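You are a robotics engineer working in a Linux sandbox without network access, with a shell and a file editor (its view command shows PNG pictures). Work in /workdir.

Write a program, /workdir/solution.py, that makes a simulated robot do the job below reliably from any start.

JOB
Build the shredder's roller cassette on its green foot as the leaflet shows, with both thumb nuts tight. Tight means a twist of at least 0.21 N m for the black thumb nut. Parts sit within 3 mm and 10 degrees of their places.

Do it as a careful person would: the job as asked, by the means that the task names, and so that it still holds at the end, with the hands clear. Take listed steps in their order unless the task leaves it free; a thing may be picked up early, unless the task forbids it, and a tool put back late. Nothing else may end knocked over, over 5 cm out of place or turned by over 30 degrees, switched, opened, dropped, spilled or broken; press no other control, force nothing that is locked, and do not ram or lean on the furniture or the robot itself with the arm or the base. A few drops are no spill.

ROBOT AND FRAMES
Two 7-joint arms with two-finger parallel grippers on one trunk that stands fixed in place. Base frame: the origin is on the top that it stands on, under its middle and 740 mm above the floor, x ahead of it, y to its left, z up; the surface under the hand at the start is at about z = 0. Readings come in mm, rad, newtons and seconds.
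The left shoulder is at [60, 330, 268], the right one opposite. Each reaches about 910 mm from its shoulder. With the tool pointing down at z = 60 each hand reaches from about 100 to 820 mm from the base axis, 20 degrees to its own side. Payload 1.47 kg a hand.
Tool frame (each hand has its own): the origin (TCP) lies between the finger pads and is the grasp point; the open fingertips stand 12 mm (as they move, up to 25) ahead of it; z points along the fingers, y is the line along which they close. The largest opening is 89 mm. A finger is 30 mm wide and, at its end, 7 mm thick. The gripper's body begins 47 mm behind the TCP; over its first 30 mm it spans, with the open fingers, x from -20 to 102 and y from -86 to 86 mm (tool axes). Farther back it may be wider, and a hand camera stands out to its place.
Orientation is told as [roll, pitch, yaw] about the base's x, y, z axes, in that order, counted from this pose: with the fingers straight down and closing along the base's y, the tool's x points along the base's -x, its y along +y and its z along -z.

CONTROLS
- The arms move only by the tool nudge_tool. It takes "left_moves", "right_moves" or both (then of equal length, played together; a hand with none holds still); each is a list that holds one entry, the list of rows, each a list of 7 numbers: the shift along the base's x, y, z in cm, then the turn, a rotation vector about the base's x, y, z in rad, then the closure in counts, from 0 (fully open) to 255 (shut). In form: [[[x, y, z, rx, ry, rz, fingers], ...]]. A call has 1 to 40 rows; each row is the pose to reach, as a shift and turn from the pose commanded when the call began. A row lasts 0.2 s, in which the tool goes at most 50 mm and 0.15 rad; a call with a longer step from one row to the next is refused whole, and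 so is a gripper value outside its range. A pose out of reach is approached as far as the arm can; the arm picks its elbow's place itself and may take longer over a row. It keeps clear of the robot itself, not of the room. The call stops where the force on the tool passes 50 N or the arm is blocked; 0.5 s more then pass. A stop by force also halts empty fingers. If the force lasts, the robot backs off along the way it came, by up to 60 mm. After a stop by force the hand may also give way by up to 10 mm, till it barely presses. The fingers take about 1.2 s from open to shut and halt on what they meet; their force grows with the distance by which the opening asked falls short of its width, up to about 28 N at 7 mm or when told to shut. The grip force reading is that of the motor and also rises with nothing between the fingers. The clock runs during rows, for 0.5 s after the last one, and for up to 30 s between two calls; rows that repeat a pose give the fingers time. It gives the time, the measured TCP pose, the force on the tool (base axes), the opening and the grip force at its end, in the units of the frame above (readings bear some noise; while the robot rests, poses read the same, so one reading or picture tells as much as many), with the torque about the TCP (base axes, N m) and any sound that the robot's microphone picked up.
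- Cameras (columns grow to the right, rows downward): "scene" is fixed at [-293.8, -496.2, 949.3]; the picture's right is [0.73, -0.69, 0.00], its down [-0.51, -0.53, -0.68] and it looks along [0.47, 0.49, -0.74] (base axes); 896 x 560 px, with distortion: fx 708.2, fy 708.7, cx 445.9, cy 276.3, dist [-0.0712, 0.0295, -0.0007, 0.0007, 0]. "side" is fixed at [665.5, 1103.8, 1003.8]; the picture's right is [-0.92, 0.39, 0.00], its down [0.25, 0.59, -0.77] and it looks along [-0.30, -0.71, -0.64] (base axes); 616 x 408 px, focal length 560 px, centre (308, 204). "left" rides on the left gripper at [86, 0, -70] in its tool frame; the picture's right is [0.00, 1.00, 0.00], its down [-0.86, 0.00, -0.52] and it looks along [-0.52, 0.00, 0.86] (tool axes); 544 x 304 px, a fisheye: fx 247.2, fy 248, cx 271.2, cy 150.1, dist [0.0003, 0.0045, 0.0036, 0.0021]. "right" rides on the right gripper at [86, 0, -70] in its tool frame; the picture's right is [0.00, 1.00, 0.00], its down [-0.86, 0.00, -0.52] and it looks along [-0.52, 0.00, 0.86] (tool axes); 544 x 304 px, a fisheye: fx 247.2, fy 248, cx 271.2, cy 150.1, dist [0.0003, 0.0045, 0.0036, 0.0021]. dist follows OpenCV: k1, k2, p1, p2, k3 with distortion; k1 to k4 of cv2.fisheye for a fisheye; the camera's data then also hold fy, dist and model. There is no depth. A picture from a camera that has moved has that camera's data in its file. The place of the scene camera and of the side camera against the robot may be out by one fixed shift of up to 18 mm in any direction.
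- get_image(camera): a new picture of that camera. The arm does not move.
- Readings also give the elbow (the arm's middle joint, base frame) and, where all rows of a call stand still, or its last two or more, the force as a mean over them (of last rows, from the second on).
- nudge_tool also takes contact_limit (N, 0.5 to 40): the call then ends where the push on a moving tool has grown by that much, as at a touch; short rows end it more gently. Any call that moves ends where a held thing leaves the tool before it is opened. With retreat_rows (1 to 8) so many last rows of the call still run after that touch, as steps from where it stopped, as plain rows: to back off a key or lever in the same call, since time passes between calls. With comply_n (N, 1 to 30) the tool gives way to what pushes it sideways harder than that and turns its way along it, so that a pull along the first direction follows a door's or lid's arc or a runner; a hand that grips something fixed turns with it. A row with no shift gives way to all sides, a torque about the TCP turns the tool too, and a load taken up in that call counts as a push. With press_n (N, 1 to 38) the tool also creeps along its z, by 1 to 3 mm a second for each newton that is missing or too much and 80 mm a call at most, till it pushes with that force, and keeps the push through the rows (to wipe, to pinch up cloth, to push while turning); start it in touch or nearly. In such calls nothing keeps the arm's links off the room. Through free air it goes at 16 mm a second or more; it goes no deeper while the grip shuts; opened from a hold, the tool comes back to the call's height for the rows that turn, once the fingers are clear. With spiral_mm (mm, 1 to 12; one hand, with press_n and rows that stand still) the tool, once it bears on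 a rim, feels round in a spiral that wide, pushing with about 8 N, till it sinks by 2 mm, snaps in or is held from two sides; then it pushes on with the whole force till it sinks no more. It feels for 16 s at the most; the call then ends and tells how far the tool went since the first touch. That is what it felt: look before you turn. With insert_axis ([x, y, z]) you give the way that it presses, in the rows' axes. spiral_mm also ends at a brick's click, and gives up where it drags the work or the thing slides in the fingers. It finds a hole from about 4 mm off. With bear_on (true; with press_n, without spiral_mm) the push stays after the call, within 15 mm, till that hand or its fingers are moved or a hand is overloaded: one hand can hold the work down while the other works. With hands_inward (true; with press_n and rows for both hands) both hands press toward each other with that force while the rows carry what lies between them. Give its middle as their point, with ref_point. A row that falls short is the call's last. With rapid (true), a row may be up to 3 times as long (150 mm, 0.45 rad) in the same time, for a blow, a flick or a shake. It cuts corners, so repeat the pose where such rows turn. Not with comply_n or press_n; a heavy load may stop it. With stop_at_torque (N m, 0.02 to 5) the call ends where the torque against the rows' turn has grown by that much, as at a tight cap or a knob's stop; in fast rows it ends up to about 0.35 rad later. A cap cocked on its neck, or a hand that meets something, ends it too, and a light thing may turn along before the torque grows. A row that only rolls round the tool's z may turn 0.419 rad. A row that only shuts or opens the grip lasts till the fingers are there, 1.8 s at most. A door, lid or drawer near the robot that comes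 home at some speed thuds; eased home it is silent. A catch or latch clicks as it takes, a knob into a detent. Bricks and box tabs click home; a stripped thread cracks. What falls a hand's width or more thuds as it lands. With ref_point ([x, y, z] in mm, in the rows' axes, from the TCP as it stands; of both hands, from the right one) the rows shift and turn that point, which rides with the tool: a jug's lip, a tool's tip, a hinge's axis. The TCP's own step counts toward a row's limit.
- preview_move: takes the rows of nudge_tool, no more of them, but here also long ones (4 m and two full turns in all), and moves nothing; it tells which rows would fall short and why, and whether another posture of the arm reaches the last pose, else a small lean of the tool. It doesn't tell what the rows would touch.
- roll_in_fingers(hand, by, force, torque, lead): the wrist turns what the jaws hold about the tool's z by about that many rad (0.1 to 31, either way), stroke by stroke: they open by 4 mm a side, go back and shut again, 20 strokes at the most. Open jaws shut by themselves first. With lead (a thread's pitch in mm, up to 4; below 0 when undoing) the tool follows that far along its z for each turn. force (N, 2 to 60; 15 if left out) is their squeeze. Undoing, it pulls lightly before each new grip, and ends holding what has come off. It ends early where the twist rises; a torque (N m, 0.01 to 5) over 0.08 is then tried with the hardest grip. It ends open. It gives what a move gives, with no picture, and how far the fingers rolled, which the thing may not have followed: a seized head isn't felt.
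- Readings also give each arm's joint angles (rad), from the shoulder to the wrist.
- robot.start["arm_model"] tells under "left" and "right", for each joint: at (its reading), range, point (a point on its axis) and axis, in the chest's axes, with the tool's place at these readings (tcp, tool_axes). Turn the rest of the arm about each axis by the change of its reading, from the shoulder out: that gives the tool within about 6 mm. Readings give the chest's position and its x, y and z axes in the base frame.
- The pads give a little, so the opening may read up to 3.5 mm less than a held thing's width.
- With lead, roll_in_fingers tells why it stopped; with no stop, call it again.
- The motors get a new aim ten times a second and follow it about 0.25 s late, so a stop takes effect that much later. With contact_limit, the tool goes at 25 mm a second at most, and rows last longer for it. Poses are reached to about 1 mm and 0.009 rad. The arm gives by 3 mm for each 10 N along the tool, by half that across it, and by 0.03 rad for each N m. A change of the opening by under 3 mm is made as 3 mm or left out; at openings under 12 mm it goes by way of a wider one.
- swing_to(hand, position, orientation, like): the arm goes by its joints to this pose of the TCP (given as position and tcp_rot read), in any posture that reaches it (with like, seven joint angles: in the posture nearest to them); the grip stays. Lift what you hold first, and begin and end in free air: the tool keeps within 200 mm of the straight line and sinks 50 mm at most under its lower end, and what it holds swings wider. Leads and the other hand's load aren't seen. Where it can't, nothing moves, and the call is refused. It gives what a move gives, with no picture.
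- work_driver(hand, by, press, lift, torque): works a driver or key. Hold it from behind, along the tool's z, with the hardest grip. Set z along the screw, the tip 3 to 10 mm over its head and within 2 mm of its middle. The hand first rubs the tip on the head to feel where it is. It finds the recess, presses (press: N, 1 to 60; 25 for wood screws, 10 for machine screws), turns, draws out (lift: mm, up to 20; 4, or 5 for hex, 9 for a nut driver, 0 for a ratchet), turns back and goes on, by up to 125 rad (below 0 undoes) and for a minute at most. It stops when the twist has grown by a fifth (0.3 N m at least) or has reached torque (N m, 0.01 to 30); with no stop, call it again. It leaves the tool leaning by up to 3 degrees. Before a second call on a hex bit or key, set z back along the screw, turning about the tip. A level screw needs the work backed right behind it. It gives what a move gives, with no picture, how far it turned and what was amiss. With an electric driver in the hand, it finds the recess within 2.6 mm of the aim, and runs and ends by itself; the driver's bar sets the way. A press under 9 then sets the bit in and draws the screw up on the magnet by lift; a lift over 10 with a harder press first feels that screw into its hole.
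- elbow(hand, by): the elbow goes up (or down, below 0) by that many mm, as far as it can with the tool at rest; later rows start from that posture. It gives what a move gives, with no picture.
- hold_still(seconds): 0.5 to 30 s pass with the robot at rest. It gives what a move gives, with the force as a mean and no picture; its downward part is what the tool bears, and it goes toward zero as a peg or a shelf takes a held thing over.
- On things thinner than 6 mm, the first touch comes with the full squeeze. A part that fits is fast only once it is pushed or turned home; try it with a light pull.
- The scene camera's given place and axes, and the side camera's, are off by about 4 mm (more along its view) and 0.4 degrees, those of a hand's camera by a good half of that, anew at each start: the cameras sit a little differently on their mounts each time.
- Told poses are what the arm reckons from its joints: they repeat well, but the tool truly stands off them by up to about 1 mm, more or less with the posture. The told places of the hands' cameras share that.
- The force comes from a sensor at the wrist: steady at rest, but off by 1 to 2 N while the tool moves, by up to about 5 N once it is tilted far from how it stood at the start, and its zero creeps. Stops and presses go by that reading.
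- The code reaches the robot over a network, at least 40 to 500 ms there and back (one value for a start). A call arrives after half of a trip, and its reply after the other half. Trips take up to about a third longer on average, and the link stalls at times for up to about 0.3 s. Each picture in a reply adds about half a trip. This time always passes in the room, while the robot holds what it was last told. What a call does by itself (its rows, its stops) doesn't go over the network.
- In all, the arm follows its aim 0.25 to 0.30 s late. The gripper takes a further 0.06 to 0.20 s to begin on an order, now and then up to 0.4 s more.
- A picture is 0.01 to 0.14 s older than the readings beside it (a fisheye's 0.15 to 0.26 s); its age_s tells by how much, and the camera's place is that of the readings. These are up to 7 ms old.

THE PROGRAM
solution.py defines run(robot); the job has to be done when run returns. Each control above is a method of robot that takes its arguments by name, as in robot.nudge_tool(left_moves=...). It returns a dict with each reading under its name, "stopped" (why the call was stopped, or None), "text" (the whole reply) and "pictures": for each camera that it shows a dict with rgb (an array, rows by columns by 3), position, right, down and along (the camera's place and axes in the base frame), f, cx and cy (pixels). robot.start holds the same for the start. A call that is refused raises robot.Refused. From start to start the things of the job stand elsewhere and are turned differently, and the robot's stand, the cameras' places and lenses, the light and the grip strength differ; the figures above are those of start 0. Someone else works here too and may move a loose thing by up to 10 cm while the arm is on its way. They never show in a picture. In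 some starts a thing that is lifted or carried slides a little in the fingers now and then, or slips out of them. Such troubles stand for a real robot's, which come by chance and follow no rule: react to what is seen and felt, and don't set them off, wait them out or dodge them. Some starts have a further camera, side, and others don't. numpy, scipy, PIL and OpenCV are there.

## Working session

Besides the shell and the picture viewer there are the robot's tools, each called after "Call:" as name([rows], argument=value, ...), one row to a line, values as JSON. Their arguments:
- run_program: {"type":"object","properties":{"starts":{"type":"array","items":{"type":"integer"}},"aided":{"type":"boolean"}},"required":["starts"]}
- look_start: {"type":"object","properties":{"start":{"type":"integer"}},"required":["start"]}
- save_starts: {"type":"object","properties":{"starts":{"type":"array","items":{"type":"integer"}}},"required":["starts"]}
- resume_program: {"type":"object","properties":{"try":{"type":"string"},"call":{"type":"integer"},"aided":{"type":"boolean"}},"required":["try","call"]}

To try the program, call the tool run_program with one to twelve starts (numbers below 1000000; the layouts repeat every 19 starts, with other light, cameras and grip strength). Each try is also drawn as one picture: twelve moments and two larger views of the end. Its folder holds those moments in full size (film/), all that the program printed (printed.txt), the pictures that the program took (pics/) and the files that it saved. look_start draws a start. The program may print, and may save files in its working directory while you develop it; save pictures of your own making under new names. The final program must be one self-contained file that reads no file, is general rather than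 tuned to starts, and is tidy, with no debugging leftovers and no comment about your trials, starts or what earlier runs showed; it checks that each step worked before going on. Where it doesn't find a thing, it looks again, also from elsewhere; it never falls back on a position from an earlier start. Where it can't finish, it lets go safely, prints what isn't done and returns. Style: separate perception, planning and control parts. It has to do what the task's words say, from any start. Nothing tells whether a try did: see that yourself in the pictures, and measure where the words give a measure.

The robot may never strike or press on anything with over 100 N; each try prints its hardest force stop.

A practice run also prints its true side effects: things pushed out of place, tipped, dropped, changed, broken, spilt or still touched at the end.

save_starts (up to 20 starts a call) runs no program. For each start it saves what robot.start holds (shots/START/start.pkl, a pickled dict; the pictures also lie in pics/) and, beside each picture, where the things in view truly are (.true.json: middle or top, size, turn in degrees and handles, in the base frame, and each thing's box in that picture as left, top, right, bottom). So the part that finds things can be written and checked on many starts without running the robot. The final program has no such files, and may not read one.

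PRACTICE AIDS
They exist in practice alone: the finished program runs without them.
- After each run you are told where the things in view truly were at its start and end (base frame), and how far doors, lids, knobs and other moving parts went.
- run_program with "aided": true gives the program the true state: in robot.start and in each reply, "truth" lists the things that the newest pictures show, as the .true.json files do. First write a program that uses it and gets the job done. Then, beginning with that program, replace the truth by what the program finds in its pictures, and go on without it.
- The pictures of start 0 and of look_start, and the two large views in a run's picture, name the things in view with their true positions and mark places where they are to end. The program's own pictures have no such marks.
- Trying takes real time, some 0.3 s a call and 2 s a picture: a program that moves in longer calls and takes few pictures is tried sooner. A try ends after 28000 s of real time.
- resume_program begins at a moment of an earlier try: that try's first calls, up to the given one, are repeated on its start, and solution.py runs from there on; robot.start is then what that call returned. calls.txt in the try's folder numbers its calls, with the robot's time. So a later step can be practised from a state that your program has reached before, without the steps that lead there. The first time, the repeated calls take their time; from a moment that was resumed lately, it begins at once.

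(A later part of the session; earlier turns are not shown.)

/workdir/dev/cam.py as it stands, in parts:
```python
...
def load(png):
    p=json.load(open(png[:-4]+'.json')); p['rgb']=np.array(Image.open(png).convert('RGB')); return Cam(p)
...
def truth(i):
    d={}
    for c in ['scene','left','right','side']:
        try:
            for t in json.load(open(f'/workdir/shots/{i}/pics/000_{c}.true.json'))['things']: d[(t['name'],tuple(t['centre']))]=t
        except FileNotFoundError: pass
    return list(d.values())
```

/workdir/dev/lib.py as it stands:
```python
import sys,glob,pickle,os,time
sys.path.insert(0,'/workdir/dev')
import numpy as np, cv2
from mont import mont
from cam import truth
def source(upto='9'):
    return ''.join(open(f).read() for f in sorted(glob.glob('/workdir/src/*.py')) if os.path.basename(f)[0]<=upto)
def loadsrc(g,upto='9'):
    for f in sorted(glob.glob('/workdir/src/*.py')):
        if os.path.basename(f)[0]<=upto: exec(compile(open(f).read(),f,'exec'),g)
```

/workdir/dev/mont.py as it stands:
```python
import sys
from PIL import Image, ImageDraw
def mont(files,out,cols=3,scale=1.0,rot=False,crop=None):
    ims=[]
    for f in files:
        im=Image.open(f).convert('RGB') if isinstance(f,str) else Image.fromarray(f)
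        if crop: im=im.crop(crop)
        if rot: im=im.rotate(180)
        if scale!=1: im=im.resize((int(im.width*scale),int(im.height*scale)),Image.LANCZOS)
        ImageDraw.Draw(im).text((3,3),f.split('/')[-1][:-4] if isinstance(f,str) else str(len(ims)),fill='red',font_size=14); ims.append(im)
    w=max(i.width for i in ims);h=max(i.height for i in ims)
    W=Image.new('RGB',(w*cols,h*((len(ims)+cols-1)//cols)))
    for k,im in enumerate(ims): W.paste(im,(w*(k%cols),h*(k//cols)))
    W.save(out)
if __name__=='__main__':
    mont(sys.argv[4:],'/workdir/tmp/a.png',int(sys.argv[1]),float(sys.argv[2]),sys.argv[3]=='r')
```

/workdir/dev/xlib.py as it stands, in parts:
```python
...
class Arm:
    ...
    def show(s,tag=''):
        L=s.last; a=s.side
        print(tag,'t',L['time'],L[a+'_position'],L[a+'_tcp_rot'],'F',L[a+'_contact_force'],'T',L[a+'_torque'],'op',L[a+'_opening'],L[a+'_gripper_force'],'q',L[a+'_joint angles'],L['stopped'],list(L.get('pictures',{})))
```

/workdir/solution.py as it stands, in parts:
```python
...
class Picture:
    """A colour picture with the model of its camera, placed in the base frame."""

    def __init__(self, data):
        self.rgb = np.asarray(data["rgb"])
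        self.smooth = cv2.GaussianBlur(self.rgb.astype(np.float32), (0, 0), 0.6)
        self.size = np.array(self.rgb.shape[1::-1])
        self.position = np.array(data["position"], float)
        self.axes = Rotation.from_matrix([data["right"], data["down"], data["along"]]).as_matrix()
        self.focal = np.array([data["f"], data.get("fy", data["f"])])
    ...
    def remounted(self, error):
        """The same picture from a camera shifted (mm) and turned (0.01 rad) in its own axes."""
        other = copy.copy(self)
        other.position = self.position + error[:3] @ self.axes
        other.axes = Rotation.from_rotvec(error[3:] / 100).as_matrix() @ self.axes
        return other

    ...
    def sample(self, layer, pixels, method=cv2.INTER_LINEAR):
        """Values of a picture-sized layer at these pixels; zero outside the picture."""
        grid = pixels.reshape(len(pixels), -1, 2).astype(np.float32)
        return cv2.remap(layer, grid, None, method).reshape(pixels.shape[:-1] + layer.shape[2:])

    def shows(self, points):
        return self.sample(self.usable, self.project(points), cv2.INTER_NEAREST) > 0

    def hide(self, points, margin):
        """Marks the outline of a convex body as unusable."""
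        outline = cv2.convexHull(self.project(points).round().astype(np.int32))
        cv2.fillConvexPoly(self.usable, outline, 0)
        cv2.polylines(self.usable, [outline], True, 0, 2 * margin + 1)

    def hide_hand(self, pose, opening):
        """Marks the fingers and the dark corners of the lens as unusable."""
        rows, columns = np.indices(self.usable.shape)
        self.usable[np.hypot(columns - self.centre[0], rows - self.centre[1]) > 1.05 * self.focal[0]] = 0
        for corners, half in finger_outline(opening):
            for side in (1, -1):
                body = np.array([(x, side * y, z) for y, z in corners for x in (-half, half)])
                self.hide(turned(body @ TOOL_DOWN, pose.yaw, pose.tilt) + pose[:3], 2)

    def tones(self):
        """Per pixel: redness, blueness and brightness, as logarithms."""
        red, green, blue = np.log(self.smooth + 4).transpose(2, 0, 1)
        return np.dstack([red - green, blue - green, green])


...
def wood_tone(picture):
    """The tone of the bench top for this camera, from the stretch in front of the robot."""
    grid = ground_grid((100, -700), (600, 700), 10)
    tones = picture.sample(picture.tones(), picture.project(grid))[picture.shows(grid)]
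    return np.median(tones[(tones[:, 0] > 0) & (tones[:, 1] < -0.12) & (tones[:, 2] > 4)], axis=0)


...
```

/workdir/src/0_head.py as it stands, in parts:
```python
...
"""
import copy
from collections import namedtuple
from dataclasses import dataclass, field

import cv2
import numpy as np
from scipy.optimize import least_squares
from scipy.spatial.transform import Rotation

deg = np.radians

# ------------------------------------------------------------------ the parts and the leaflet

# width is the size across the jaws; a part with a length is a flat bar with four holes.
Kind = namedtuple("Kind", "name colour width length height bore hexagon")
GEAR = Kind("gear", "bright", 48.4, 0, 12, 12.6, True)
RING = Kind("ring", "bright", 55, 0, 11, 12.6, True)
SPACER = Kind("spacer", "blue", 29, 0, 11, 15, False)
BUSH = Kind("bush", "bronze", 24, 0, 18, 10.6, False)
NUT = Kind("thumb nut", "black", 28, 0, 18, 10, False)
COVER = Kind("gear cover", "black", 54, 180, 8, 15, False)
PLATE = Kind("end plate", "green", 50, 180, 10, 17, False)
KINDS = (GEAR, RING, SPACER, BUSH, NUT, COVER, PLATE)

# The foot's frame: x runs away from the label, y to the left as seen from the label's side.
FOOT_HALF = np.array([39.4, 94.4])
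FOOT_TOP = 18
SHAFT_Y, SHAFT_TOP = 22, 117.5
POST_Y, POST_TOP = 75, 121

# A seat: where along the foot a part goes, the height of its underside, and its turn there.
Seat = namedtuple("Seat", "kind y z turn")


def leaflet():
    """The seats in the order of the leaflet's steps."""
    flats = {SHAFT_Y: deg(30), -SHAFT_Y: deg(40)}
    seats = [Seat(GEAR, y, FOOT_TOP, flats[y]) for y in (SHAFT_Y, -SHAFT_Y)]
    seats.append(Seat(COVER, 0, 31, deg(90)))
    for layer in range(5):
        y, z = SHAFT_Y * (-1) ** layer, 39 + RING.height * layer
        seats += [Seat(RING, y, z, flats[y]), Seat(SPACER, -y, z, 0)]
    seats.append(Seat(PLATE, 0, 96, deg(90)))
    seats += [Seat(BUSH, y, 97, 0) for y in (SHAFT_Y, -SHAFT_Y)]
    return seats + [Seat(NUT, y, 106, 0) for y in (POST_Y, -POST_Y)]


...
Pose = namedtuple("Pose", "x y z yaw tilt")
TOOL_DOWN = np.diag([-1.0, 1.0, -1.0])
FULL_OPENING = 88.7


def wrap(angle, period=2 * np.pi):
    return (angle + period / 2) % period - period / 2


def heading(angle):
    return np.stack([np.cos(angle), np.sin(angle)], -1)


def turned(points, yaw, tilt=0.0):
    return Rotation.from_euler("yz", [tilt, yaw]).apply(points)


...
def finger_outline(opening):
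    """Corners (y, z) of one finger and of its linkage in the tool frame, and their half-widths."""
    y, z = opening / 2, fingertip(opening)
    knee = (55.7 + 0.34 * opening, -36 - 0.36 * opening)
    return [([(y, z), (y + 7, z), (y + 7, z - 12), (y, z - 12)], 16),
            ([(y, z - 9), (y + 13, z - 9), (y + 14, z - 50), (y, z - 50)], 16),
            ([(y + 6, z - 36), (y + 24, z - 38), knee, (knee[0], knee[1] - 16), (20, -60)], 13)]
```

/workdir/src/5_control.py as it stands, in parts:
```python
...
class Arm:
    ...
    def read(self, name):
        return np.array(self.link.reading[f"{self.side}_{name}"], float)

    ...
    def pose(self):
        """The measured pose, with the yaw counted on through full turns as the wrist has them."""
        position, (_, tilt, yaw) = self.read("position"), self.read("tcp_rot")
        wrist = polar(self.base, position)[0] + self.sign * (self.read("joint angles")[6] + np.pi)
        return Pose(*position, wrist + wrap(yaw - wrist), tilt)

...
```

View /workdir/tmp/a.png

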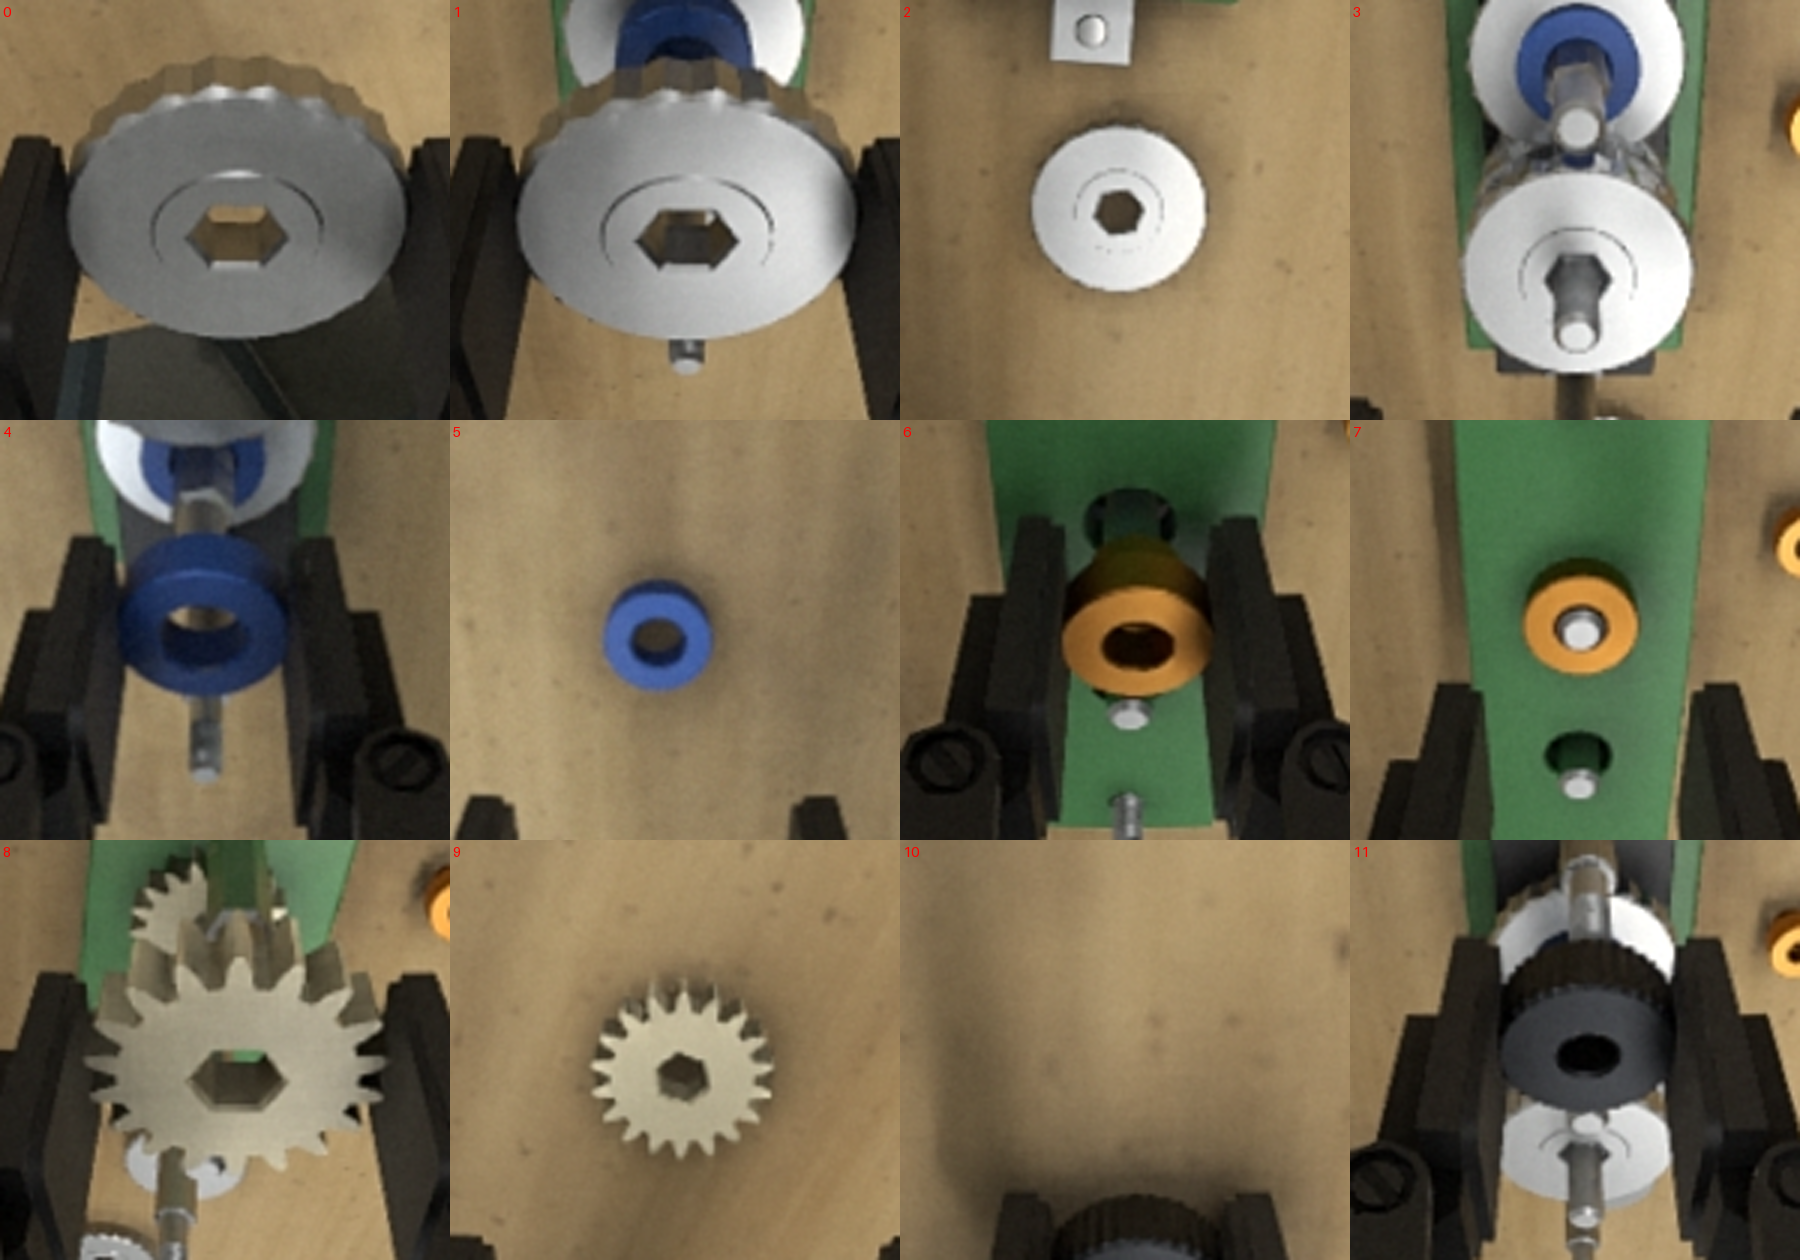

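```bash
cd /workdir && cat > src/1_picture.py <<'EOF'
# ================================================================== PERCEPTION

class Picture:
    """A colour picture with the model of its camera, placed in the base frame."""

    def __init__(self, data):
        self.smooth = cv2.GaussianBlur(np.asarray(data["rgb"], np.float32), (0, 0), 0.6)
        self.position = np.array(data["position"], float)
        self.axes = Rotation.from_matrix([data["right"], data["down"], data["along"]]).as_matrix()
        self.focal = np.array([data["f"], data.get("fy", data["f"])])
        self.centre = np.array([data["cx"], data["cy"]])
        self.fisheye = data.get("model") == "fisheye"
        self.dist = np.array(data.get("dist", [0, 0]), float)
        self.usable = np.pad(np.ones(np.subtract(self.smooth.shape[:2], 6), np.uint8), 3)

    def remounted(self, error):
        """The same picture from a camera shifted (mm) and turned (0.01 rad) in its own axes."""
        other = copy.copy(self)
        other.position = self.position + error[:3] @ self.axes
        other.axes = Rotation.from_rotvec(error[3:] / 100).as_matrix() @ self.axes
        return other

    def project(self, points):
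        local = (points - self.position) @ self.axes.T
        side = np.hypot(local[..., 0], local[..., 1]) + 1e-9
        angle = np.arctan2(side, local[..., 2])
        if self.fisheye:
            radius = angle * np.polyval([*self.dist[::-1], 1], angle ** 2)
        else:
            radius = np.tan(np.minimum(angle, 1.0))
            radius = radius * np.polyval([self.dist[1], self.dist[0], 1], radius ** 2)
        return self.centre + self.focal * local[..., :2] * (radius / side)[..., None]

    def sample(self, layer, pixels, method=cv2.INTER_LINEAR):
        """Values of a picture-sized layer at these pixels; zero outside the picture."""
        grid = pixels.reshape(len(pixels), -1, 2).astype(np.float32)
        return cv2.remap(layer, grid, None, method).reshape(pixels.shape[:-1] + layer.shape[2:])

    def at(self, layer, points):
        return self.sample(layer, self.project(points), cv2.INTER_NEAREST)

    def hide(self, points):
        """Marks the outline of a convex body as unusable."""
        outline = cv2.convexHull(self.project(points).round().astype(np.int32))
        cv2.fillConvexPoly(self.usable, outline, 0)
        cv2.polylines(self.usable, [outline], True, 0, 3)

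    def hide_hand(self, pose, opening):
        """Marks the fingers and the dark corners of the lens as unusable."""
        rows, columns = np.indices(self.usable.shape)
        self.usable[np.hypot(columns - self.centre[0], rows - self.centre[1]) > 1.05 * self.focal[0]] = 0
        for corners, half in finger_outline(opening):
            for side in (1, -1):
                body = np.array([(x, side * y, z) for y, z in corners for x in (-half, half)])
                self.hide(from_tool(body, pose))

    @cached_property
    def tones(self):
        """Per pixel: redness, blueness and brightness, as logarithms."""
        red, green, blue = np.log(self.smooth + 4).transpose(2, 0, 1)
        return np.dstack([red - green, blue - green, green])

    def wood_tone(self):
        """The tone of the bench top for this camera, from the stretch in front of the robot."""
        grid = ground_grid((100, -700), (600, 700), 10)
        tones = self.at(self.tones, grid)[self.at(self.usable, grid) > 0]
        return np.median(tones[(tones[:, 0] > 0) & (tones[:, 1] < -0.12) & (tones[:, 2] > 4)], axis=0)

    def sort_colours(self, wood):
        """Gives each pixel one of the colours, judged against the bench top's tone."""
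        red, blue, light = (self.tones - wood).transpose(2, 0, 1)
        grey = (red < -0.04) & (blue > 0.06)
        rules = [(UNSEEN, self.usable == 0),
                 (WOOD, (abs(red) < 0.07) & (abs(blue) < 0.11) & (light > -0.9)),
                 (BRONZE, (red > 0.09) & (blue < -0.12)),
                 (BLUE, (red < -0.24) & (blue > 0.52)),
                 (GREEN, (red < -0.3) & (blue < 0.15)),
                 (BLACK, (light < -1.0) | grey & (light < -0.38)),
                 (BRIGHT, grey)]
        self.colours = np.select([rule for _, rule in rules], [name for name, _ in rules], OTHER).astype(np.uint8)

    def share(self, colour, points):
        """Which share of the points that the picture shows has this colour; none if it shows few."""
        colours = self.at(self.colours, points)
        seen = colours[colours != UNSEEN]
        return np.mean(seen == colour) if len(seen) > 0.4 * colours.size else 0.0

    def across(self, points, tangents):
        """The pixels of points on edges, and the picture's directions across those edges."""
        pixels = self.project(points)
        along = self.project(points + 0.1 * tangents) - pixels
        return pixels, along[..., ::-1] * (1, -1) / np.linalg.norm(along, axis=-1, keepdims=True)

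    def contrast(self, points, tangents):
        """From 0 to 1: how clearly the colour changes across each of these edge points."""
        pixels, normals = self.across(points, tangents)
        step = self.sample(self.smooth, pixels + 0.8 * normals) - self.sample(self.smooth, pixels - 0.8 * normals)
        step = np.linalg.norm(step, axis=-1) / (np.linalg.norm(self.sample(self.smooth, pixels), axis=-1) + 60)
        return step / (step + 0.12)

    def nearest_edges(self, points, tangents, reach):
        """Where the picture has an edge near each edge point: pixels, normals and whether it has one."""
        pixels, normals = self.across(points, tangents)
        steps = np.arange(-reach - 1, reach + 1.01, 0.25)
        lines = pixels[:, None] + steps[:, None] * normals[:, None]
        profile = self.sample(self.smooth, lines, cv2.INTER_CUBIC)
        slope = np.linalg.norm(profile[:, 4:] - profile[:, :-4], axis=2)
        before, here, after, steps = slope[:, :-2], slope[:, 1:-1], slope[:, 2:], steps[3:-3]
        merit = here * ((here >= before) & (here > after)) * np.exp(-0.8 * (steps / reach) ** 2)
        best = np.arange(len(pixels)), merit.argmax(1)
        bend = np.minimum(before[best] - 2 * here[best] + after[best], -1e-6)
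        offsets = steps[best[1]] + np.clip(0.125 * (before[best] - after[best]) / bend, -0.25, 0.25)
        return pixels + offsets[:, None] * normals, normals, merit[best] > 4


def ground_grid(low, high, cell, height=0.0):
    x, y = np.meshgrid(np.arange(low[0], high[0], cell), np.arange(low[1], high[1], cell), indexing="ij")
    return np.dstack([x, y, np.full(x.shape, height)])


EOF
cat > src/2_fit.py <<'EOF'
# ------------------------------------------------------------------ edge models
# An edge model is an array of rows: a point, then the edge's direction there. A place is
# x, y, z of a thing's underside, its yaw, and its lean about the base's x and y.

def rim(radius, z, y=0.0, angles=None):
    angles = np.linspace(0, 2 * np.pi, int(12 + 1.3 * radius), False) if angles is None else angles
    x, across = heading(angles).T
    return np.c_[radius * x, y + radius * across, z + 0 * x, -across, x, 0 * x]


def border(corners, z, shares):
    """Points along the sides of a polygon whose corners run anticlockwise."""
    rows = []
    for first, second in zip(corners, np.roll(corners, -1, 0)):
        side = second - first
        rows += [[*(first + share * side), z, *side / np.linalg.norm(side), 0] for share in shares(side)]
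    return np.array(rows)


def rectangle(half, z):
    corners = np.array([(1, -1), (1, 1), (-1, 1), (-1, -1)]) * half
    return border(corners, z, lambda side: np.linspace(0.07, 0.93, int(np.linalg.norm(side) / 8)))


def facing(edges, eye):
    """By how much the eye lies outside the upright face below each edge point, as a slope."""
    sight = eye - edges[:, :3]
    return (sight[:, 0] * edges[:, 4] - sight[:, 1] * edges[:, 3]) / np.linalg.norm(sight, axis=1)


def part_edges(kind, eye):
    """The edges of a part as seen from a point in the part's own frame."""
    top, radius = kind.height, kind.width / 2
    if kind.hexagon:
        corners = kind.bore / np.sqrt(3) * heading(deg(np.arange(30, 390, 60)))
        bore = border(corners, top, lambda side: (0.2, 0.35, 0.5, 0.65, 0.8))
    else:
        bore = rim(kind.bore / 2, top)
    if kind is GEAR:
        tooth = [(19.3, -0.16), (24.4, -0.03), (24.4, 0.03), (19.3, 0.16)]
        corners = [r * heading(deg(20) * n + angle) for n in range(18) for r, angle in tooth]
        flanks = border(np.array(corners), top, lambda side: (0.35, 0.7) * int(np.linalg.norm(side) > 4))
        return np.vstack([flanks, bore])
    if kind is RING:
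        outline = rim(radius - 0.4, top - 0.8)
        return np.vstack([outline[facing(outline, eye) < 0.45], bore])
    if kind.length:
        outline = rectangle((radius, kind.length / 2), top)
        bore = np.vstack([rim(kind.bore / 2, top, y) for y in (SHAFT_Y, -SHAFT_Y)])
    else:
        outline = rim(radius, top)
    lower = outline[facing(outline, eye) > 0.2] - (0, 0, top - kind.waist, 0, 0, 0)
    return np.vstack([outline, lower, bore])


def foot_edges(eye):
    """The edges of the bare foot, its shafts and its posts as seen from a point in its frame."""
    outline = rectangle(FOOT_HALF, FOOT_TOP)
    slope = facing(outline, eye)
    edges = [outline[(slope < -0.03) | (slope > 0.15)]]
    for y, radius, top in [(side * y, *pin) for y, *pin in PINS for side in (1, -1)]:
        away = np.array([0, y]) - eye[:2]
        distance, bearing = np.linalg.norm(away), np.arctan2(away[1], away[0])
        if distance > 35:
            edges.append(rim(radius - 0.8, top, y, bearing + np.linspace(-0.9, 0.9, 7)))
            for side in heading(bearing + np.array([1, -1]) * (np.pi / 2 + np.arcsin(radius / distance))):
                edges.append([[*(radius * side + (0, y)), z, 0, 0, 1] for z in np.linspace(102, 114, 6)])
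    return np.vstack(edges)


def turn_of(places):
    places = np.asarray(places, float)
    return (Rotation.from_rotvec(places[..., [4, 5, 3]] * (1, 1, 0))
            * Rotation.from_rotvec(places[..., [4, 5, 3]] * (0, 0, 1))).as_matrix()


def put(edges, places):
    """The points and directions of an edge model in the base frame, for one place or for many."""
    turn = np.swapaxes(turn_of(places), -1, -2)
    return edges[:, :3] @ turn + places[..., None, :3], edges[:, 3:] @ turn


def visible(model, picture, place):
    """Those edges of a model, put at this place, that the picture can show."""
    edges = model((picture.position - place[:3]) @ turn_of(place))
    return edges[picture.at(picture.usable, put(edges, place)[0]) > 0]


# ------------------------------------------------------------------ fitting edge models

def fit_edges(views, size, reaches):
    """Finds the numbers, each of about unit size, with which views() lies on the pictures' edges.

    views(numbers) lists (picture, points, directions). Also gives the share of points that agree.
    """
    numbers = np.zeros(size)
    for reach in reaches:
        found = [picture.nearest_edges(points, tangents, reach) for picture, points, tangents in views(numbers)]
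        pixels, normals, clear = (np.concatenate(column) for column in zip(*found))

        def misses(trial):
            expected = np.vstack([picture.project(points) for picture, points, _ in views(trial)])
            return ((expected - pixels) * normals).sum(1)

        miss = misses(numbers)
        slopes = np.array([misses(numbers + 0.01 * unit) - miss for unit in np.eye(size)]).T / 0.01
        step = np.zeros(size)
        for _ in range(5):
            weighted = slopes.T * clear / (1 + ((miss + slopes @ step) / max(0.4, reach / 5)) ** 2)
            step = -np.linalg.solve(weighted @ slopes + np.eye(size), weighted @ miss + numbers)
        numbers = numbers + step
    return numbers, np.mean(clear & (abs(miss + slopes @ step) < 0.8))


def fit_part(picture, kind, guess, search, freedom):
    """The place of a part near a guess, and the share of its edges that the picture bears out.

    search lists the changes of the place that are tried first; freedom lists the ways in which
    the best of them is then refined, each as large as the doubt along it.
    """
    model = partial(part_edges, kind)
    edges = visible(model, picture, guess)
    if len(edges) < 15:
        return guess, 0.0
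    trials = guess + search
    start = trials[picture.contrast(*put(edges, trials)).mean(1).argmax()]
    edges = visible(model, picture, start)
    if len(edges) < 15:
        return guess, 0.0
    numbers, agreement = fit_edges(lambda trial: [(picture, *put(edges, start + trial @ freedom))],
                                   len(freedom), (2.5, 2, 1.5))
    return start + numbers @ freedom, agreement


def lattice(*axes):
    """All sums of steps along several ways; each axis is a way and its list of steps."""
    sums = np.zeros((1, 6))
    for way, steps in axes:
        sums = (sums[:, None] + np.outer(steps, way)).reshape(-1, 6)
    return sums


def calibrate(pictures, foot):
    """The foot's place and the error of a hand camera's mount, from views at several yaws."""
    mount, freedom = np.zeros(6), np.array([10 * X, 10 * Y, 0.1 * YAW])
    for reaches in ((8, 6, 5, 4), (3, 2, 2, 1.5)):
        models = [visible(foot_edges, picture.remounted(mount), foot) for picture in pictures]

        def views(trial):
            return [(picture.remounted(mount + trial[3:] * MOUNT_DOUBT), *put(edges, foot + trial[:3] @ freedom))
                    for picture, edges in zip(pictures, models)]

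        numbers, agreement = fit_edges(views, 9, reaches)
        foot, mount = foot + numbers[:3] @ freedom, mount + numbers[3:] * MOUNT_DOUBT
    return foot, mount, agreement


EOF
cat > src/3_find.py <<'EOF'
# ------------------------------------------------------------------ finding things

@dataclass(eq=False)
class Part:
    """A loose part on the bench, and the distance from which it was seen."""
    kind: Kind
    place: np.ndarray
    distance: float

    def outline(self, margin=0.0):
        return outline_of(self.kind, self.place, margin)


def outline_of(kind, place, margin=0.0, z=0.0):
    """Points around a thing at this place, that far outside it and that high above its underside."""
    radius = kind.width / 2 + margin
    return put(rectangle((radius, kind.length / 2 + margin), z) if kind.length else rim(radius, z), place)[0]


def face_of(kind, place):
    """Points on the top face of a thing at this place."""
    return outline_of(kind, place, -min(8, (kind.width - kind.bore) / 4), kind.height)


def disc(radius):
    return cv2.getStructuringElement(cv2.MORPH_ELLIPSE, (2 * int(radius) + 1,) * 2)


def blobs(colours, grid, kind):
    """Rough places of the patches in a top view that have a kind's colour and size."""
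    cell = grid[1, 0, 0] - grid[0, 0, 0]
    patches = cv2.morphologyEx((colours == kind.colour).astype(np.uint8), cv2.MORPH_CLOSE, disc(1))
    _, gaps, stats, _ = cv2.connectedComponentsWithStats(1 - patches, connectivity=4)
    patches[(stats[:, cv2.CC_STAT_AREA] * cell ** 2 < 600)[gaps]] = 1
    depth = cv2.distanceTransform(patches, cv2.DIST_L2, 5) * cell / (kind.width / 2)
    if kind.length:
        cores = cv2.morphologyEx(patches, cv2.MORPH_OPEN, disc(0.3 * kind.width / cell))
    else:
        cores = ((depth > 0.7) & (depth > cv2.dilate(depth, disc(0.5 * kind.width / cell)) - 0.1)).astype(np.uint8)
    count, labels = cv2.connectedComponents(cores)
    for label in range(1, count):
        core = labels == label
        middle, size, angle = cv2.minAreaRect(grid[core][:, :2].astype(np.float32))
        if not kind.length:
            if depth[core].max() < 1.45 and max(size) < 0.7 * kind.width:
                yield np.array([*middle, 0, 0, 0, 0])
        elif abs(max(size) - kind.length) < 25 and -12 < min(size) - kind.width < 18:
            yield np.array([*middle, 0, deg(angle + 90 * (size[0] > size[1])), 0, 0])


def fit_on_bench(picture, kind, guess):
    """The place of a part that lies flat near a guess, or None, and how well it shows."""
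    steps = np.arange(-6, 6.1, 1.5)
    turns = deg(np.arange(-30, 30, 4)) if kind.hexagon else deg([-3, 0, 3]) if kind.length else [0]
    place, agreement = fit_part(picture, kind, guess, lattice((X, steps), (Y, steps), (YAW, turns)),
                                np.array([5 * X, 5 * Y, 0.1 * YAW]))
    if (agreement < 0.55 or picture.share(kind.colour, face_of(kind, place)) < 0.6
            or picture.share(WOOD, outline_of(kind, place, 12, kind.height / 2)) < 0.5):
        return None, 0.0
    return place, agreement


def top_view(picture, height):
    grid = ground_grid(picture.position[:2] - 480, picture.position[:2] + 480, 2, height)
    steep = np.linalg.norm(grid[..., :2] - picture.position[:2], axis=-1) < 1.45 * picture.position[2]
    return picture.at(picture.colours, grid) * steep, grid


def find_parts(picture):
    """The parts that lie flat on the bench in this picture."""
    view, parts = top_view(picture, 9), []
    for kind in KINDS:
        for guess in blobs(*view, kind):
            place, agreement = fit_on_bench(picture, kind, guess)
            if place is not None:
                parts.append((agreement, Part(kind, place, np.linalg.norm(place[:3] - picture.position))))
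    return [part for agreement, part in parts
            if not any(more > agreement and np.linalg.norm(other.place[:2] - part.place[:2]) < 15
                       for more, other in parts)]


def find_foot(picture):
    """The rough place of the bare foot, with its label toward the robot, or None."""
    colours, grid = top_view(picture, FOOT_TOP)
    green = cv2.morphologyEx((colours == GREEN).astype(np.uint8), cv2.MORPH_CLOSE, disc(8))
    for guess in blobs(green * GREEN, grid, FOOT):
        edges = visible(foot_edges, picture, guess)
        steps = np.arange(-12, 12.1, 2)
        trials = guess + lattice((X, steps), (Y, steps), (YAW, deg(np.arange(-6, 6.1, 2))))
        contrast = picture.contrast(*put(edges, trials)).mean(1)
        place = trials[contrast.argmax()]
        if contrast.max() > 0.4 and picture.share(WOOD, outline_of(FOOT, place, 20, 9)) > 0.5:
            place[3] = wrap(place[3] + np.pi * (heading(place[3]) @ place[:2] < 0))
            return place
    return None


EOF
python3 - <<'EOF'
import re
s=open('/workdir/src/0_head.py').read()
a=s.index('import copy'); b=s.index('# A seat:')
s=s[:a]+'''import copy
from collections import namedtuple
from dataclasses import dataclass
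from functools import cached_property, partial

import cv2
import numpy as np
from scipy.spatial.transform import Rotation

deg = np.radians

# ------------------------------------------------------------------ the parts and the leaflet

UNSEEN, WOOD, BRIGHT, BLACK, BLUE, GREEN, BRONZE, OTHER = range(8)

# width is the size across the jaws; a kind with a length is a flat bar along its own y;
# waist is the height at which the full width begins.
Kind = namedtuple("Kind", "name colour width length height waist bore hexagon")
GEAR = Kind("gear", BRIGHT, 48.4, 0, 12, 0, 13, True)
RING = Kind("ring", BRIGHT, 55, 0, 11, 0, 13, True)
SPACER = Kind("spacer", BLUE, 29, 0, 11, 0, 15, False)
BUSH = Kind("bush", BRONZE, 24, 0, 18, 9, 11, False)
NUT = Kind("thumb nut", BLACK, 28, 0, 18, 6, 10, False)
COVER = Kind("gear cover", BLACK, 54, 180, 8, 0, 15, False)
PLATE = Kind("end plate", GREEN, 50, 180, 10, 0, 17, False)
FOOT = Kind("foot", GREEN, 78.8, 188.8, 18, 0, 0, False)
KINDS = (GEAR, RING, SPACER, BUSH, NUT, COVER, PLATE)

# The foot's frame: x runs away from the label, y to the left as seen from the label's side.
FOOT_HALF = np.array([39.4, 94.4])
FOOT_TOP = 18
SHAFT_Y, SHAFT_TOP = 22, 117.5
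POST_Y, POST_TOP = 75, 121
PINS = [(SHAFT_Y, 4.9, SHAFT_TOP), (POST_Y, 3.9, POST_TOP)]

'''+s[b:]
s=s.replace('Seat(COVER, 0, 31, deg(90))','Seat(COVER, 0, 31, 0)').replace('Seat(PLATE, 0, 96, deg(90))','Seat(PLATE, 0, 96, 0)')
s=s.replace('''def turned(points, yaw, tilt=0.0):
    return Rotation.from_euler("yz", [tilt, yaw]).apply(points)
''','''def from_tool(points, pose):
    """Points of the tool frame in the base frame."""
    return Rotation.from_euler("yz", [pose[4], pose[3]]).apply(points @ TOOL_DOWN) + pose[:3]
''').replace('FULL_OPENING = 88.7\n','''FULL_OPENING = 88.7
MOUNT_DOUBT = np.array([5, 5, 5, 1, 1, 1])
X, Y, Z, YAW, LEAN_X, LEAN_Y = np.eye(6)
''')
open('/workdir/src/0_head.py','w').write(s)
EOF
cat > dev/t1.py <<'EOF'
from lib import *
loadsrc(globals(),'3')
NAME={'cream gear':GEAR,'ribbed steel ring':RING,'blue spacer':SPACER,'bronze bush':BUSH,'black gear cover':COVER,'green end plate':PLATE,'black thumb nut':NUT}
def pics(d):
    st=d['start']; W={}
    for s in ('left','right'):
        p=Picture(st['pictures'][s]); p.hide_hand(Pose(*st[s+'_position'],0,0),88.7); W[s]=p.wood_tone()
    for s in d['shots']:
        p=Picture(s['pic']); p.hide_hand(Pose(*s['pose']),s['opening']); p.sort_colours(W[s['side']]); yield s,p
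if __name__=='__main__':
  for n in map(int,sys.argv[1:]):
    d=pickle.load(open(f'/workdir/runs/020_start{n}/shots.pkl','rb')); T=truth(n%19); hits=[0]*len(T); extra=[]; t0=time.time(); feet=[]; E=[]
    for s,p in pics(d):
        f=find_foot(p)
        if f is not None: feet.append(f[[0,1,3]].round(2).tolist())
        for q in find_parts(p):
            dd=[np.hypot(*(q.place[:2]-t['centre'][:2])) for t in T]; i=int(np.argmin(dd))
            if dd[i]<12 and NAME[T[i]['name']] is q.kind: hits[i]+=1; E.append(dd[i])
            else: extra.append((q.kind.name,*q.place[:2].round().astype(int).tolist(),'!'+T[i]['name'] if dd[i]<12 else ''))
    print(n,len(d['shots']),'%.1fs'%(time.time()-t0),hits,'err',np.round([np.median(E),max(E)],1),'\n  miss',[(t['name'],t['centre']) for t,h in zip(T,hits) if not h],'\n  extra',sorted(extra),'\n  feet',feet)
EOF
cd dev && python3 t1.py 2 1 4 7 10 11 12 15 16 17
```

```text
2 13 13.4s [7, 3, 3, 4, 8, 7, 8, 4, 4, 4, 8, 8, 7, 7, 6, 5] err [2.5 5. ] 
  miss [] 
  extra [('gear', 608, -371, ''), ('ring', 99, 287, ''), ('thumb nut', 269, 258, ''), ('thumb nut', 269, 261, ''), ('thumb nut', 270, 260, ''), ('thumb nut', 270, 261, ''), ('thumb nut', 271, 258, ''), ('thumb nut', 271, 258, ''), ('thumb nut', 271, 259, ''), ('thumb nut', 410, 130, ''), ('thumb nut', 410, 134, ''), ('thumb nut', 411, 133, ''), ('thumb nut', 412, 131, ''), ('thumb nut', 412, 133, ''), ('thumb nut', 413, 131, ''), ('thumb nut', 413, 133, '')] 
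  feet [[282.4, 101.2, 0.0], [282.1, 102.8, 0.0], [281.2, 102.8, 0.0], [281.6, 102.1, 0.0], [282.0, 102.4, 0.0]]
1 16 14.8s [7, 7, 6, 7, 11, 9, 7, 5, 8, 8, 8, 8, 8, 4, 4, 6] err [4.3 9.6] 
  miss [] 
  extra [('ring', 34, 296, ''), ('ring', 107, -283, ''), ('ring', 587, 217, ''), ('ring', 796, 569, ''), ('thumb nut', 215, -2, ''), ('thumb nut', 216, -1, ''), ('thumb nut', 217, -2, ''), ('thumb nut', 218, -8, ''), ('thumb nut', 218, -7, ''), ('thumb nut', 222, -2, ''), ('thumb nut', 443, 179, ''), ('thumb nut', 443, 186, ''), ('thumb nut', 443, 187, ''), ('thumb nut', 444, 185, ''), ('thumb nut', 446, 189, ''), ('thumb nut', 447, 182, ''), ('thumb nut', 447, 183, '')] 
  feet [[332.0, 47.4, 0.0], [336.3, 51.2, 0.0], [336.6, 57.9, 0.0], [330.8, 51.8, 0.0], [332.5, 52.4, 0.0], [332.8, 52.4, 0.0]]
4 16 12.9s [6, 7, 6, 6, 4, 7, 10, 4, 9, 5, 6, 7, 7, 7, 8, 6] err [2.  5.6] 
  miss [] 
  extra [('gear', 797, 577, ''), ('ring', 102, -282, ''), ('ring', 102, 284, ''), ('thumb nut', 11, 33, ''), ('thumb nut', 191, 146, ''), ('thumb nut', 191, 146, ''), ('thumb nut', 192, 144, ''), ('thumb nut', 192, 147, ''), ('thumb nut', 192, 147, ''), ('thumb nut', 192, 147, ''), ('thumb nut', 193, 146, ''), ('thumb nut', 193, 147, ''), ('thumb nut', 499, -12, ''), ('thumb nut', 500, -15, ''), ('thumb nut', 500, -14, ''), ('thumb nut', 500, -12, ''), ('thumb nut', 500, -11, ''), ('thumb nut', 501, -15, ''), ('thumb nut', 501, -13, ''), ('thumb nut', 501, -11, ''), ('thumb nut', 501, -11, ''), ('thumb nut', 501, -11, ''), ('thumb nut', 502, -9, ''), ('thumb nut', 553, -32, '')] 
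  feet [[329.9, 51.0, 0.0], [332.4, 52.2, 0.0], [331.8, 54.4, 0.0], [331.5, 50.8, 0.0], [329.8, 51.5, 0.0], [331.3, 48.4, 0.0]]
7 6 4.2s [3, 4, 2, 4, 2, 4, 3, 3, 3, 3, 2, 4, 2, 2, 4, 4] err [2.7 7.3] 
  miss [] 
  extra [('thumb nut', 379, 146, ''), ('thumb nut', 385, 142, ''), ('thumb nut', 563, 311, ''), ('thumb nut', 569, 308, ''), ('thumb nut', 570, 309, ''), ('thumb nut', 571, 306, ''), ('thumb nut', 571, 309, '')] 
  feet [[336.03, 231.0, -0.77]]
10 12 12.7s [5, 5, 6, 7, 5, 7, 7, 7, 5, 4, 8, 3, 7, 6, 7, 10] err [4.3 7.9] 
  miss [] 
  extra [('gear', 630, -323, ''), ('ring', 98, 287, ''), ('ring', 104, -282, ''), ('thumb nut', 414, 339, ''), ('thumb nut', 414, 347, ''), ('thumb nut', 418, 345, ''), ('thumb nut', 419, 337, ''), ('thumb nut', 419, 345, ''), ('thumb nut', 420, 342, ''), ('thumb nut', 433, -37, ''), ('thumb nut', 433, -37, ''), ('thumb nut', 433, -36, ''), ('thumb nut', 433, -36, ''), ('thumb nut', 436, -29, ''), ('thumb nut', 437, -30, ''), ('thumb nut', 438, -37, ''), ('thumb nut', 438, -34, ''), ('thumb nut', 439, -37, ''), ('thumb nut', 439, -34, '')] 
  feet [[285.6, 151.2, 0.0], [283.4, 148.5, 0.0], [284.7, 147.6, 0.0], [285.4, 152.4, 0.0], [278.9, 151.3, 0.0], [279.2, 149.3, 0.0], [278.9, 150.0, 0.0]]
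11 14 11.9s [6, 7, 3, 6, 7, 6, 6, 6, 4, 8, 3, 9, 4, 4, 5, 11] err [3.3 8.9] 
  miss [] 
  extra [('gear', 795, -587, ''), ('ring', 102, 282, ''), ('thumb nut', 284, -412, ''), ('thumb nut', 285, -406, ''), ('thumb nut', 286, -416, ''), ('thumb nut', 287, -416, ''), ('thumb nut', 287, -411, ''), ('thumb nut', 289, -412, ''), ('thumb nut', 499, 60, ''), ('thumb nut', 499, 63, ''), ('thumb nut', 500, 62, ''), ('thumb nut', 500, 65, ''), ('thumb nut', 504, 61, ''), ('thumb nut', 504, 62, ''), ('thumb nut', 505, 63, ''), ('thumb nut', 506, 62, ''), ('thumb nut', 507, 60, '')] 
  feet [[329.5, -252.4, 0.0], [328.1, -249.8, 0.0], [331.4, -250.2, 0.0], [332.7, -248.3, 0.0], [331.7, -248.8, 0.0], [333.9, -253.0, 0.0]]
12 14 11.6s [8, 5, 5, 4, 6, 7, 7, 6, 4, 7, 7, 8, 7, 7, 8, 8] err [3.  7.6] 
  miss [] 
  extra [('gear', 654, -417, ''), ('ring', 98, -284, ''), ('thumb nut', 227, 156, ''), ('thumb nut', 228, 156, ''), ('thumb nut', 229, 150, ''), ('thumb nut', 229, 151, ''), ('thumb nut', 229, 159, ''), ('thumb nut', 230, 152, ''), ('thumb nut', 230, 153, ''), ('thumb nut', 230, 156, ''), ('thumb nut', 513, 211, ''), ('thumb nut', 514, 211, ''), ('thumb nut', 514, 218, ''), ('thumb nut', 516, 214, ''), ('thumb nut', 516, 214, ''), ('thumb nut', 516, 216, ''), ('thumb nut', 517, 217, ''), ('thumb nut', 518, 221, ''), ('thumb nut', 578, 208, '')] 
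  feet [[329.0, 48.2, 0.0], [331.3, 51.0, 0.0], [331.3, 54.4, 0.0], [329.6, 54.1, 0.0], [330.1, 52.2, 0.0], [331.7, 53.8, 0.0]]
15 12 8.6s [7, 7, 6, 4, 5, 4, 9, 5, 8, 6, 8, 4, 6, 0, 9, 7] err [3.1 7.8] 
  miss [('green end plate', [400.0, 57.0, 5.0])] 
  extra [('gear', 568, -51, ''), ('gear', 644, -330, ''), ('gear', 668, -332, ''), ('ring', 41, -292, ''), ('ring', 100, -284, ''), ('ring', 579, -55, ''), ('thumb nut', 29, 29, ''), ('thumb nut', 237, 102, ''), ('thumb nut', 238, 103, ''), ('thumb nut', 239, 104, ''), ('thumb nut', 240, 101, ''), ('thumb nut', 240, 102, ''), ('thumb nut', 241, 101, ''), ('thumb nut', 242, 104, ''), ('thumb nut', 242, 104, ''), ('thumb nut', 475, 314, ''), ('thumb nut', 475, 318, ''), ('thumb nut', 476, 306, ''), ('thumb nut', 476, 312, ''), ('thumb nut', 478, 314, ''), ('thumb nut', 478, 315, ''), ('thumb nut', 479, 311, ''), ('thumb nut', 480, 311, '')] 
  feet []
16 13 10.4s [5, 6, 5, 4, 9, 7, 8, 4, 8, 5, 8, 7, 10, 5, 7, 5] err [3.6 7.4] 
  miss [] 
  extra [('gear', 536, -64, ''), ('ring', 99, 287, ''), ('ring', 607, -372, ''), ('ring', 748, 555, ''), ('thumb nut', 9, -38, ''), ('thumb nut', 401, 71, ''), ('thumb nut', 401, 76, ''), ('thumb nut', 402, 76, ''), ('thumb nut', 402, 271, ''), ('thumb nut', 403, 76, ''), ('thumb nut', 404, 73, ''), ('thumb nut', 404, 76, ''), ('thumb nut', 404, 276, ''), ('thumb nut', 404, 279, ''), ('thumb nut', 404, 280, ''), ('thumb nut', 405, 72, ''), ('thumb nut', 405, 274, ''), ('thumb nut', 405, 277, ''), ('thumb nut', 406, 76, ''), ('thumb nut', 406, 274, ''), ('thumb nut', 406, 277, ''), ('thumb nut', 407, 277, '')] 
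  feet [[281.0, 99.3, 0.0], [281.6, 99.0, 0.0], [285.2, 100.8, 0.0], [281.5, 102.5, 0.0], [281.2, 101.4, 0.0]]
17 14 10.3s [10, 4, 6, 6, 12, 4, 8, 4, 7, 4, 8, 6, 7, 6, 7, 4] err [3.  8.5] 
  miss [] 
  extra [('ring', 641, -327, ''), ('ring', 664, -325, ''), ('thumb nut', 14, 39, ''), ('thumb nut', 466, 213, ''), ('thumb nut', 467, 213, ''), ('thumb nut', 467, 215, ''), ('thumb nut', 468, 213, ''), ('thumb nut', 468, 214, ''), ('thumb nut', 472, 215, ''), ('thumb nut', 561, 431, ''), ('thumb nut', 561, 432, ''), ('thumb nut', 561, 435, ''), ('thumb nut', 562, 432, ''), ('thumb nut', 562, 432, ''), ('thumb nut', 562, 433, '')] 
  feet [[329.2, 149.2, 0.0], [330.9, 149.7, 0.0], [330.47, 148.98, 0.02], [331.9, 150.35, 0.0], [334.7, 150.9, 0.0], [330.8, 152.5, 0.0], [334.6, 147.3, 0.0]]
```

```bash
cd /workdir/dev && python3 - <<'EOF'
from t1 import *
d=pickle.load(open(f'/workdir/runs/020_start15/shots.pkl','rb'))
PAL=np.array([(0,0,0),(200,160,100),(255,255,255),(70,70,70),(0,0,255),(0,200,0),(255,120,0),(255,0,255)],np.uint8)
P=[p for s,p in pics(d)]
ims=[]
for i in (2,3,4,5):
    ims+=[P[i].smooth.astype(np.uint8),PAL[P[i].colours]]
mont(ims,'/workdir/tmp/a.png',2,1.5)
EOF
```

```text
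(no output)
```

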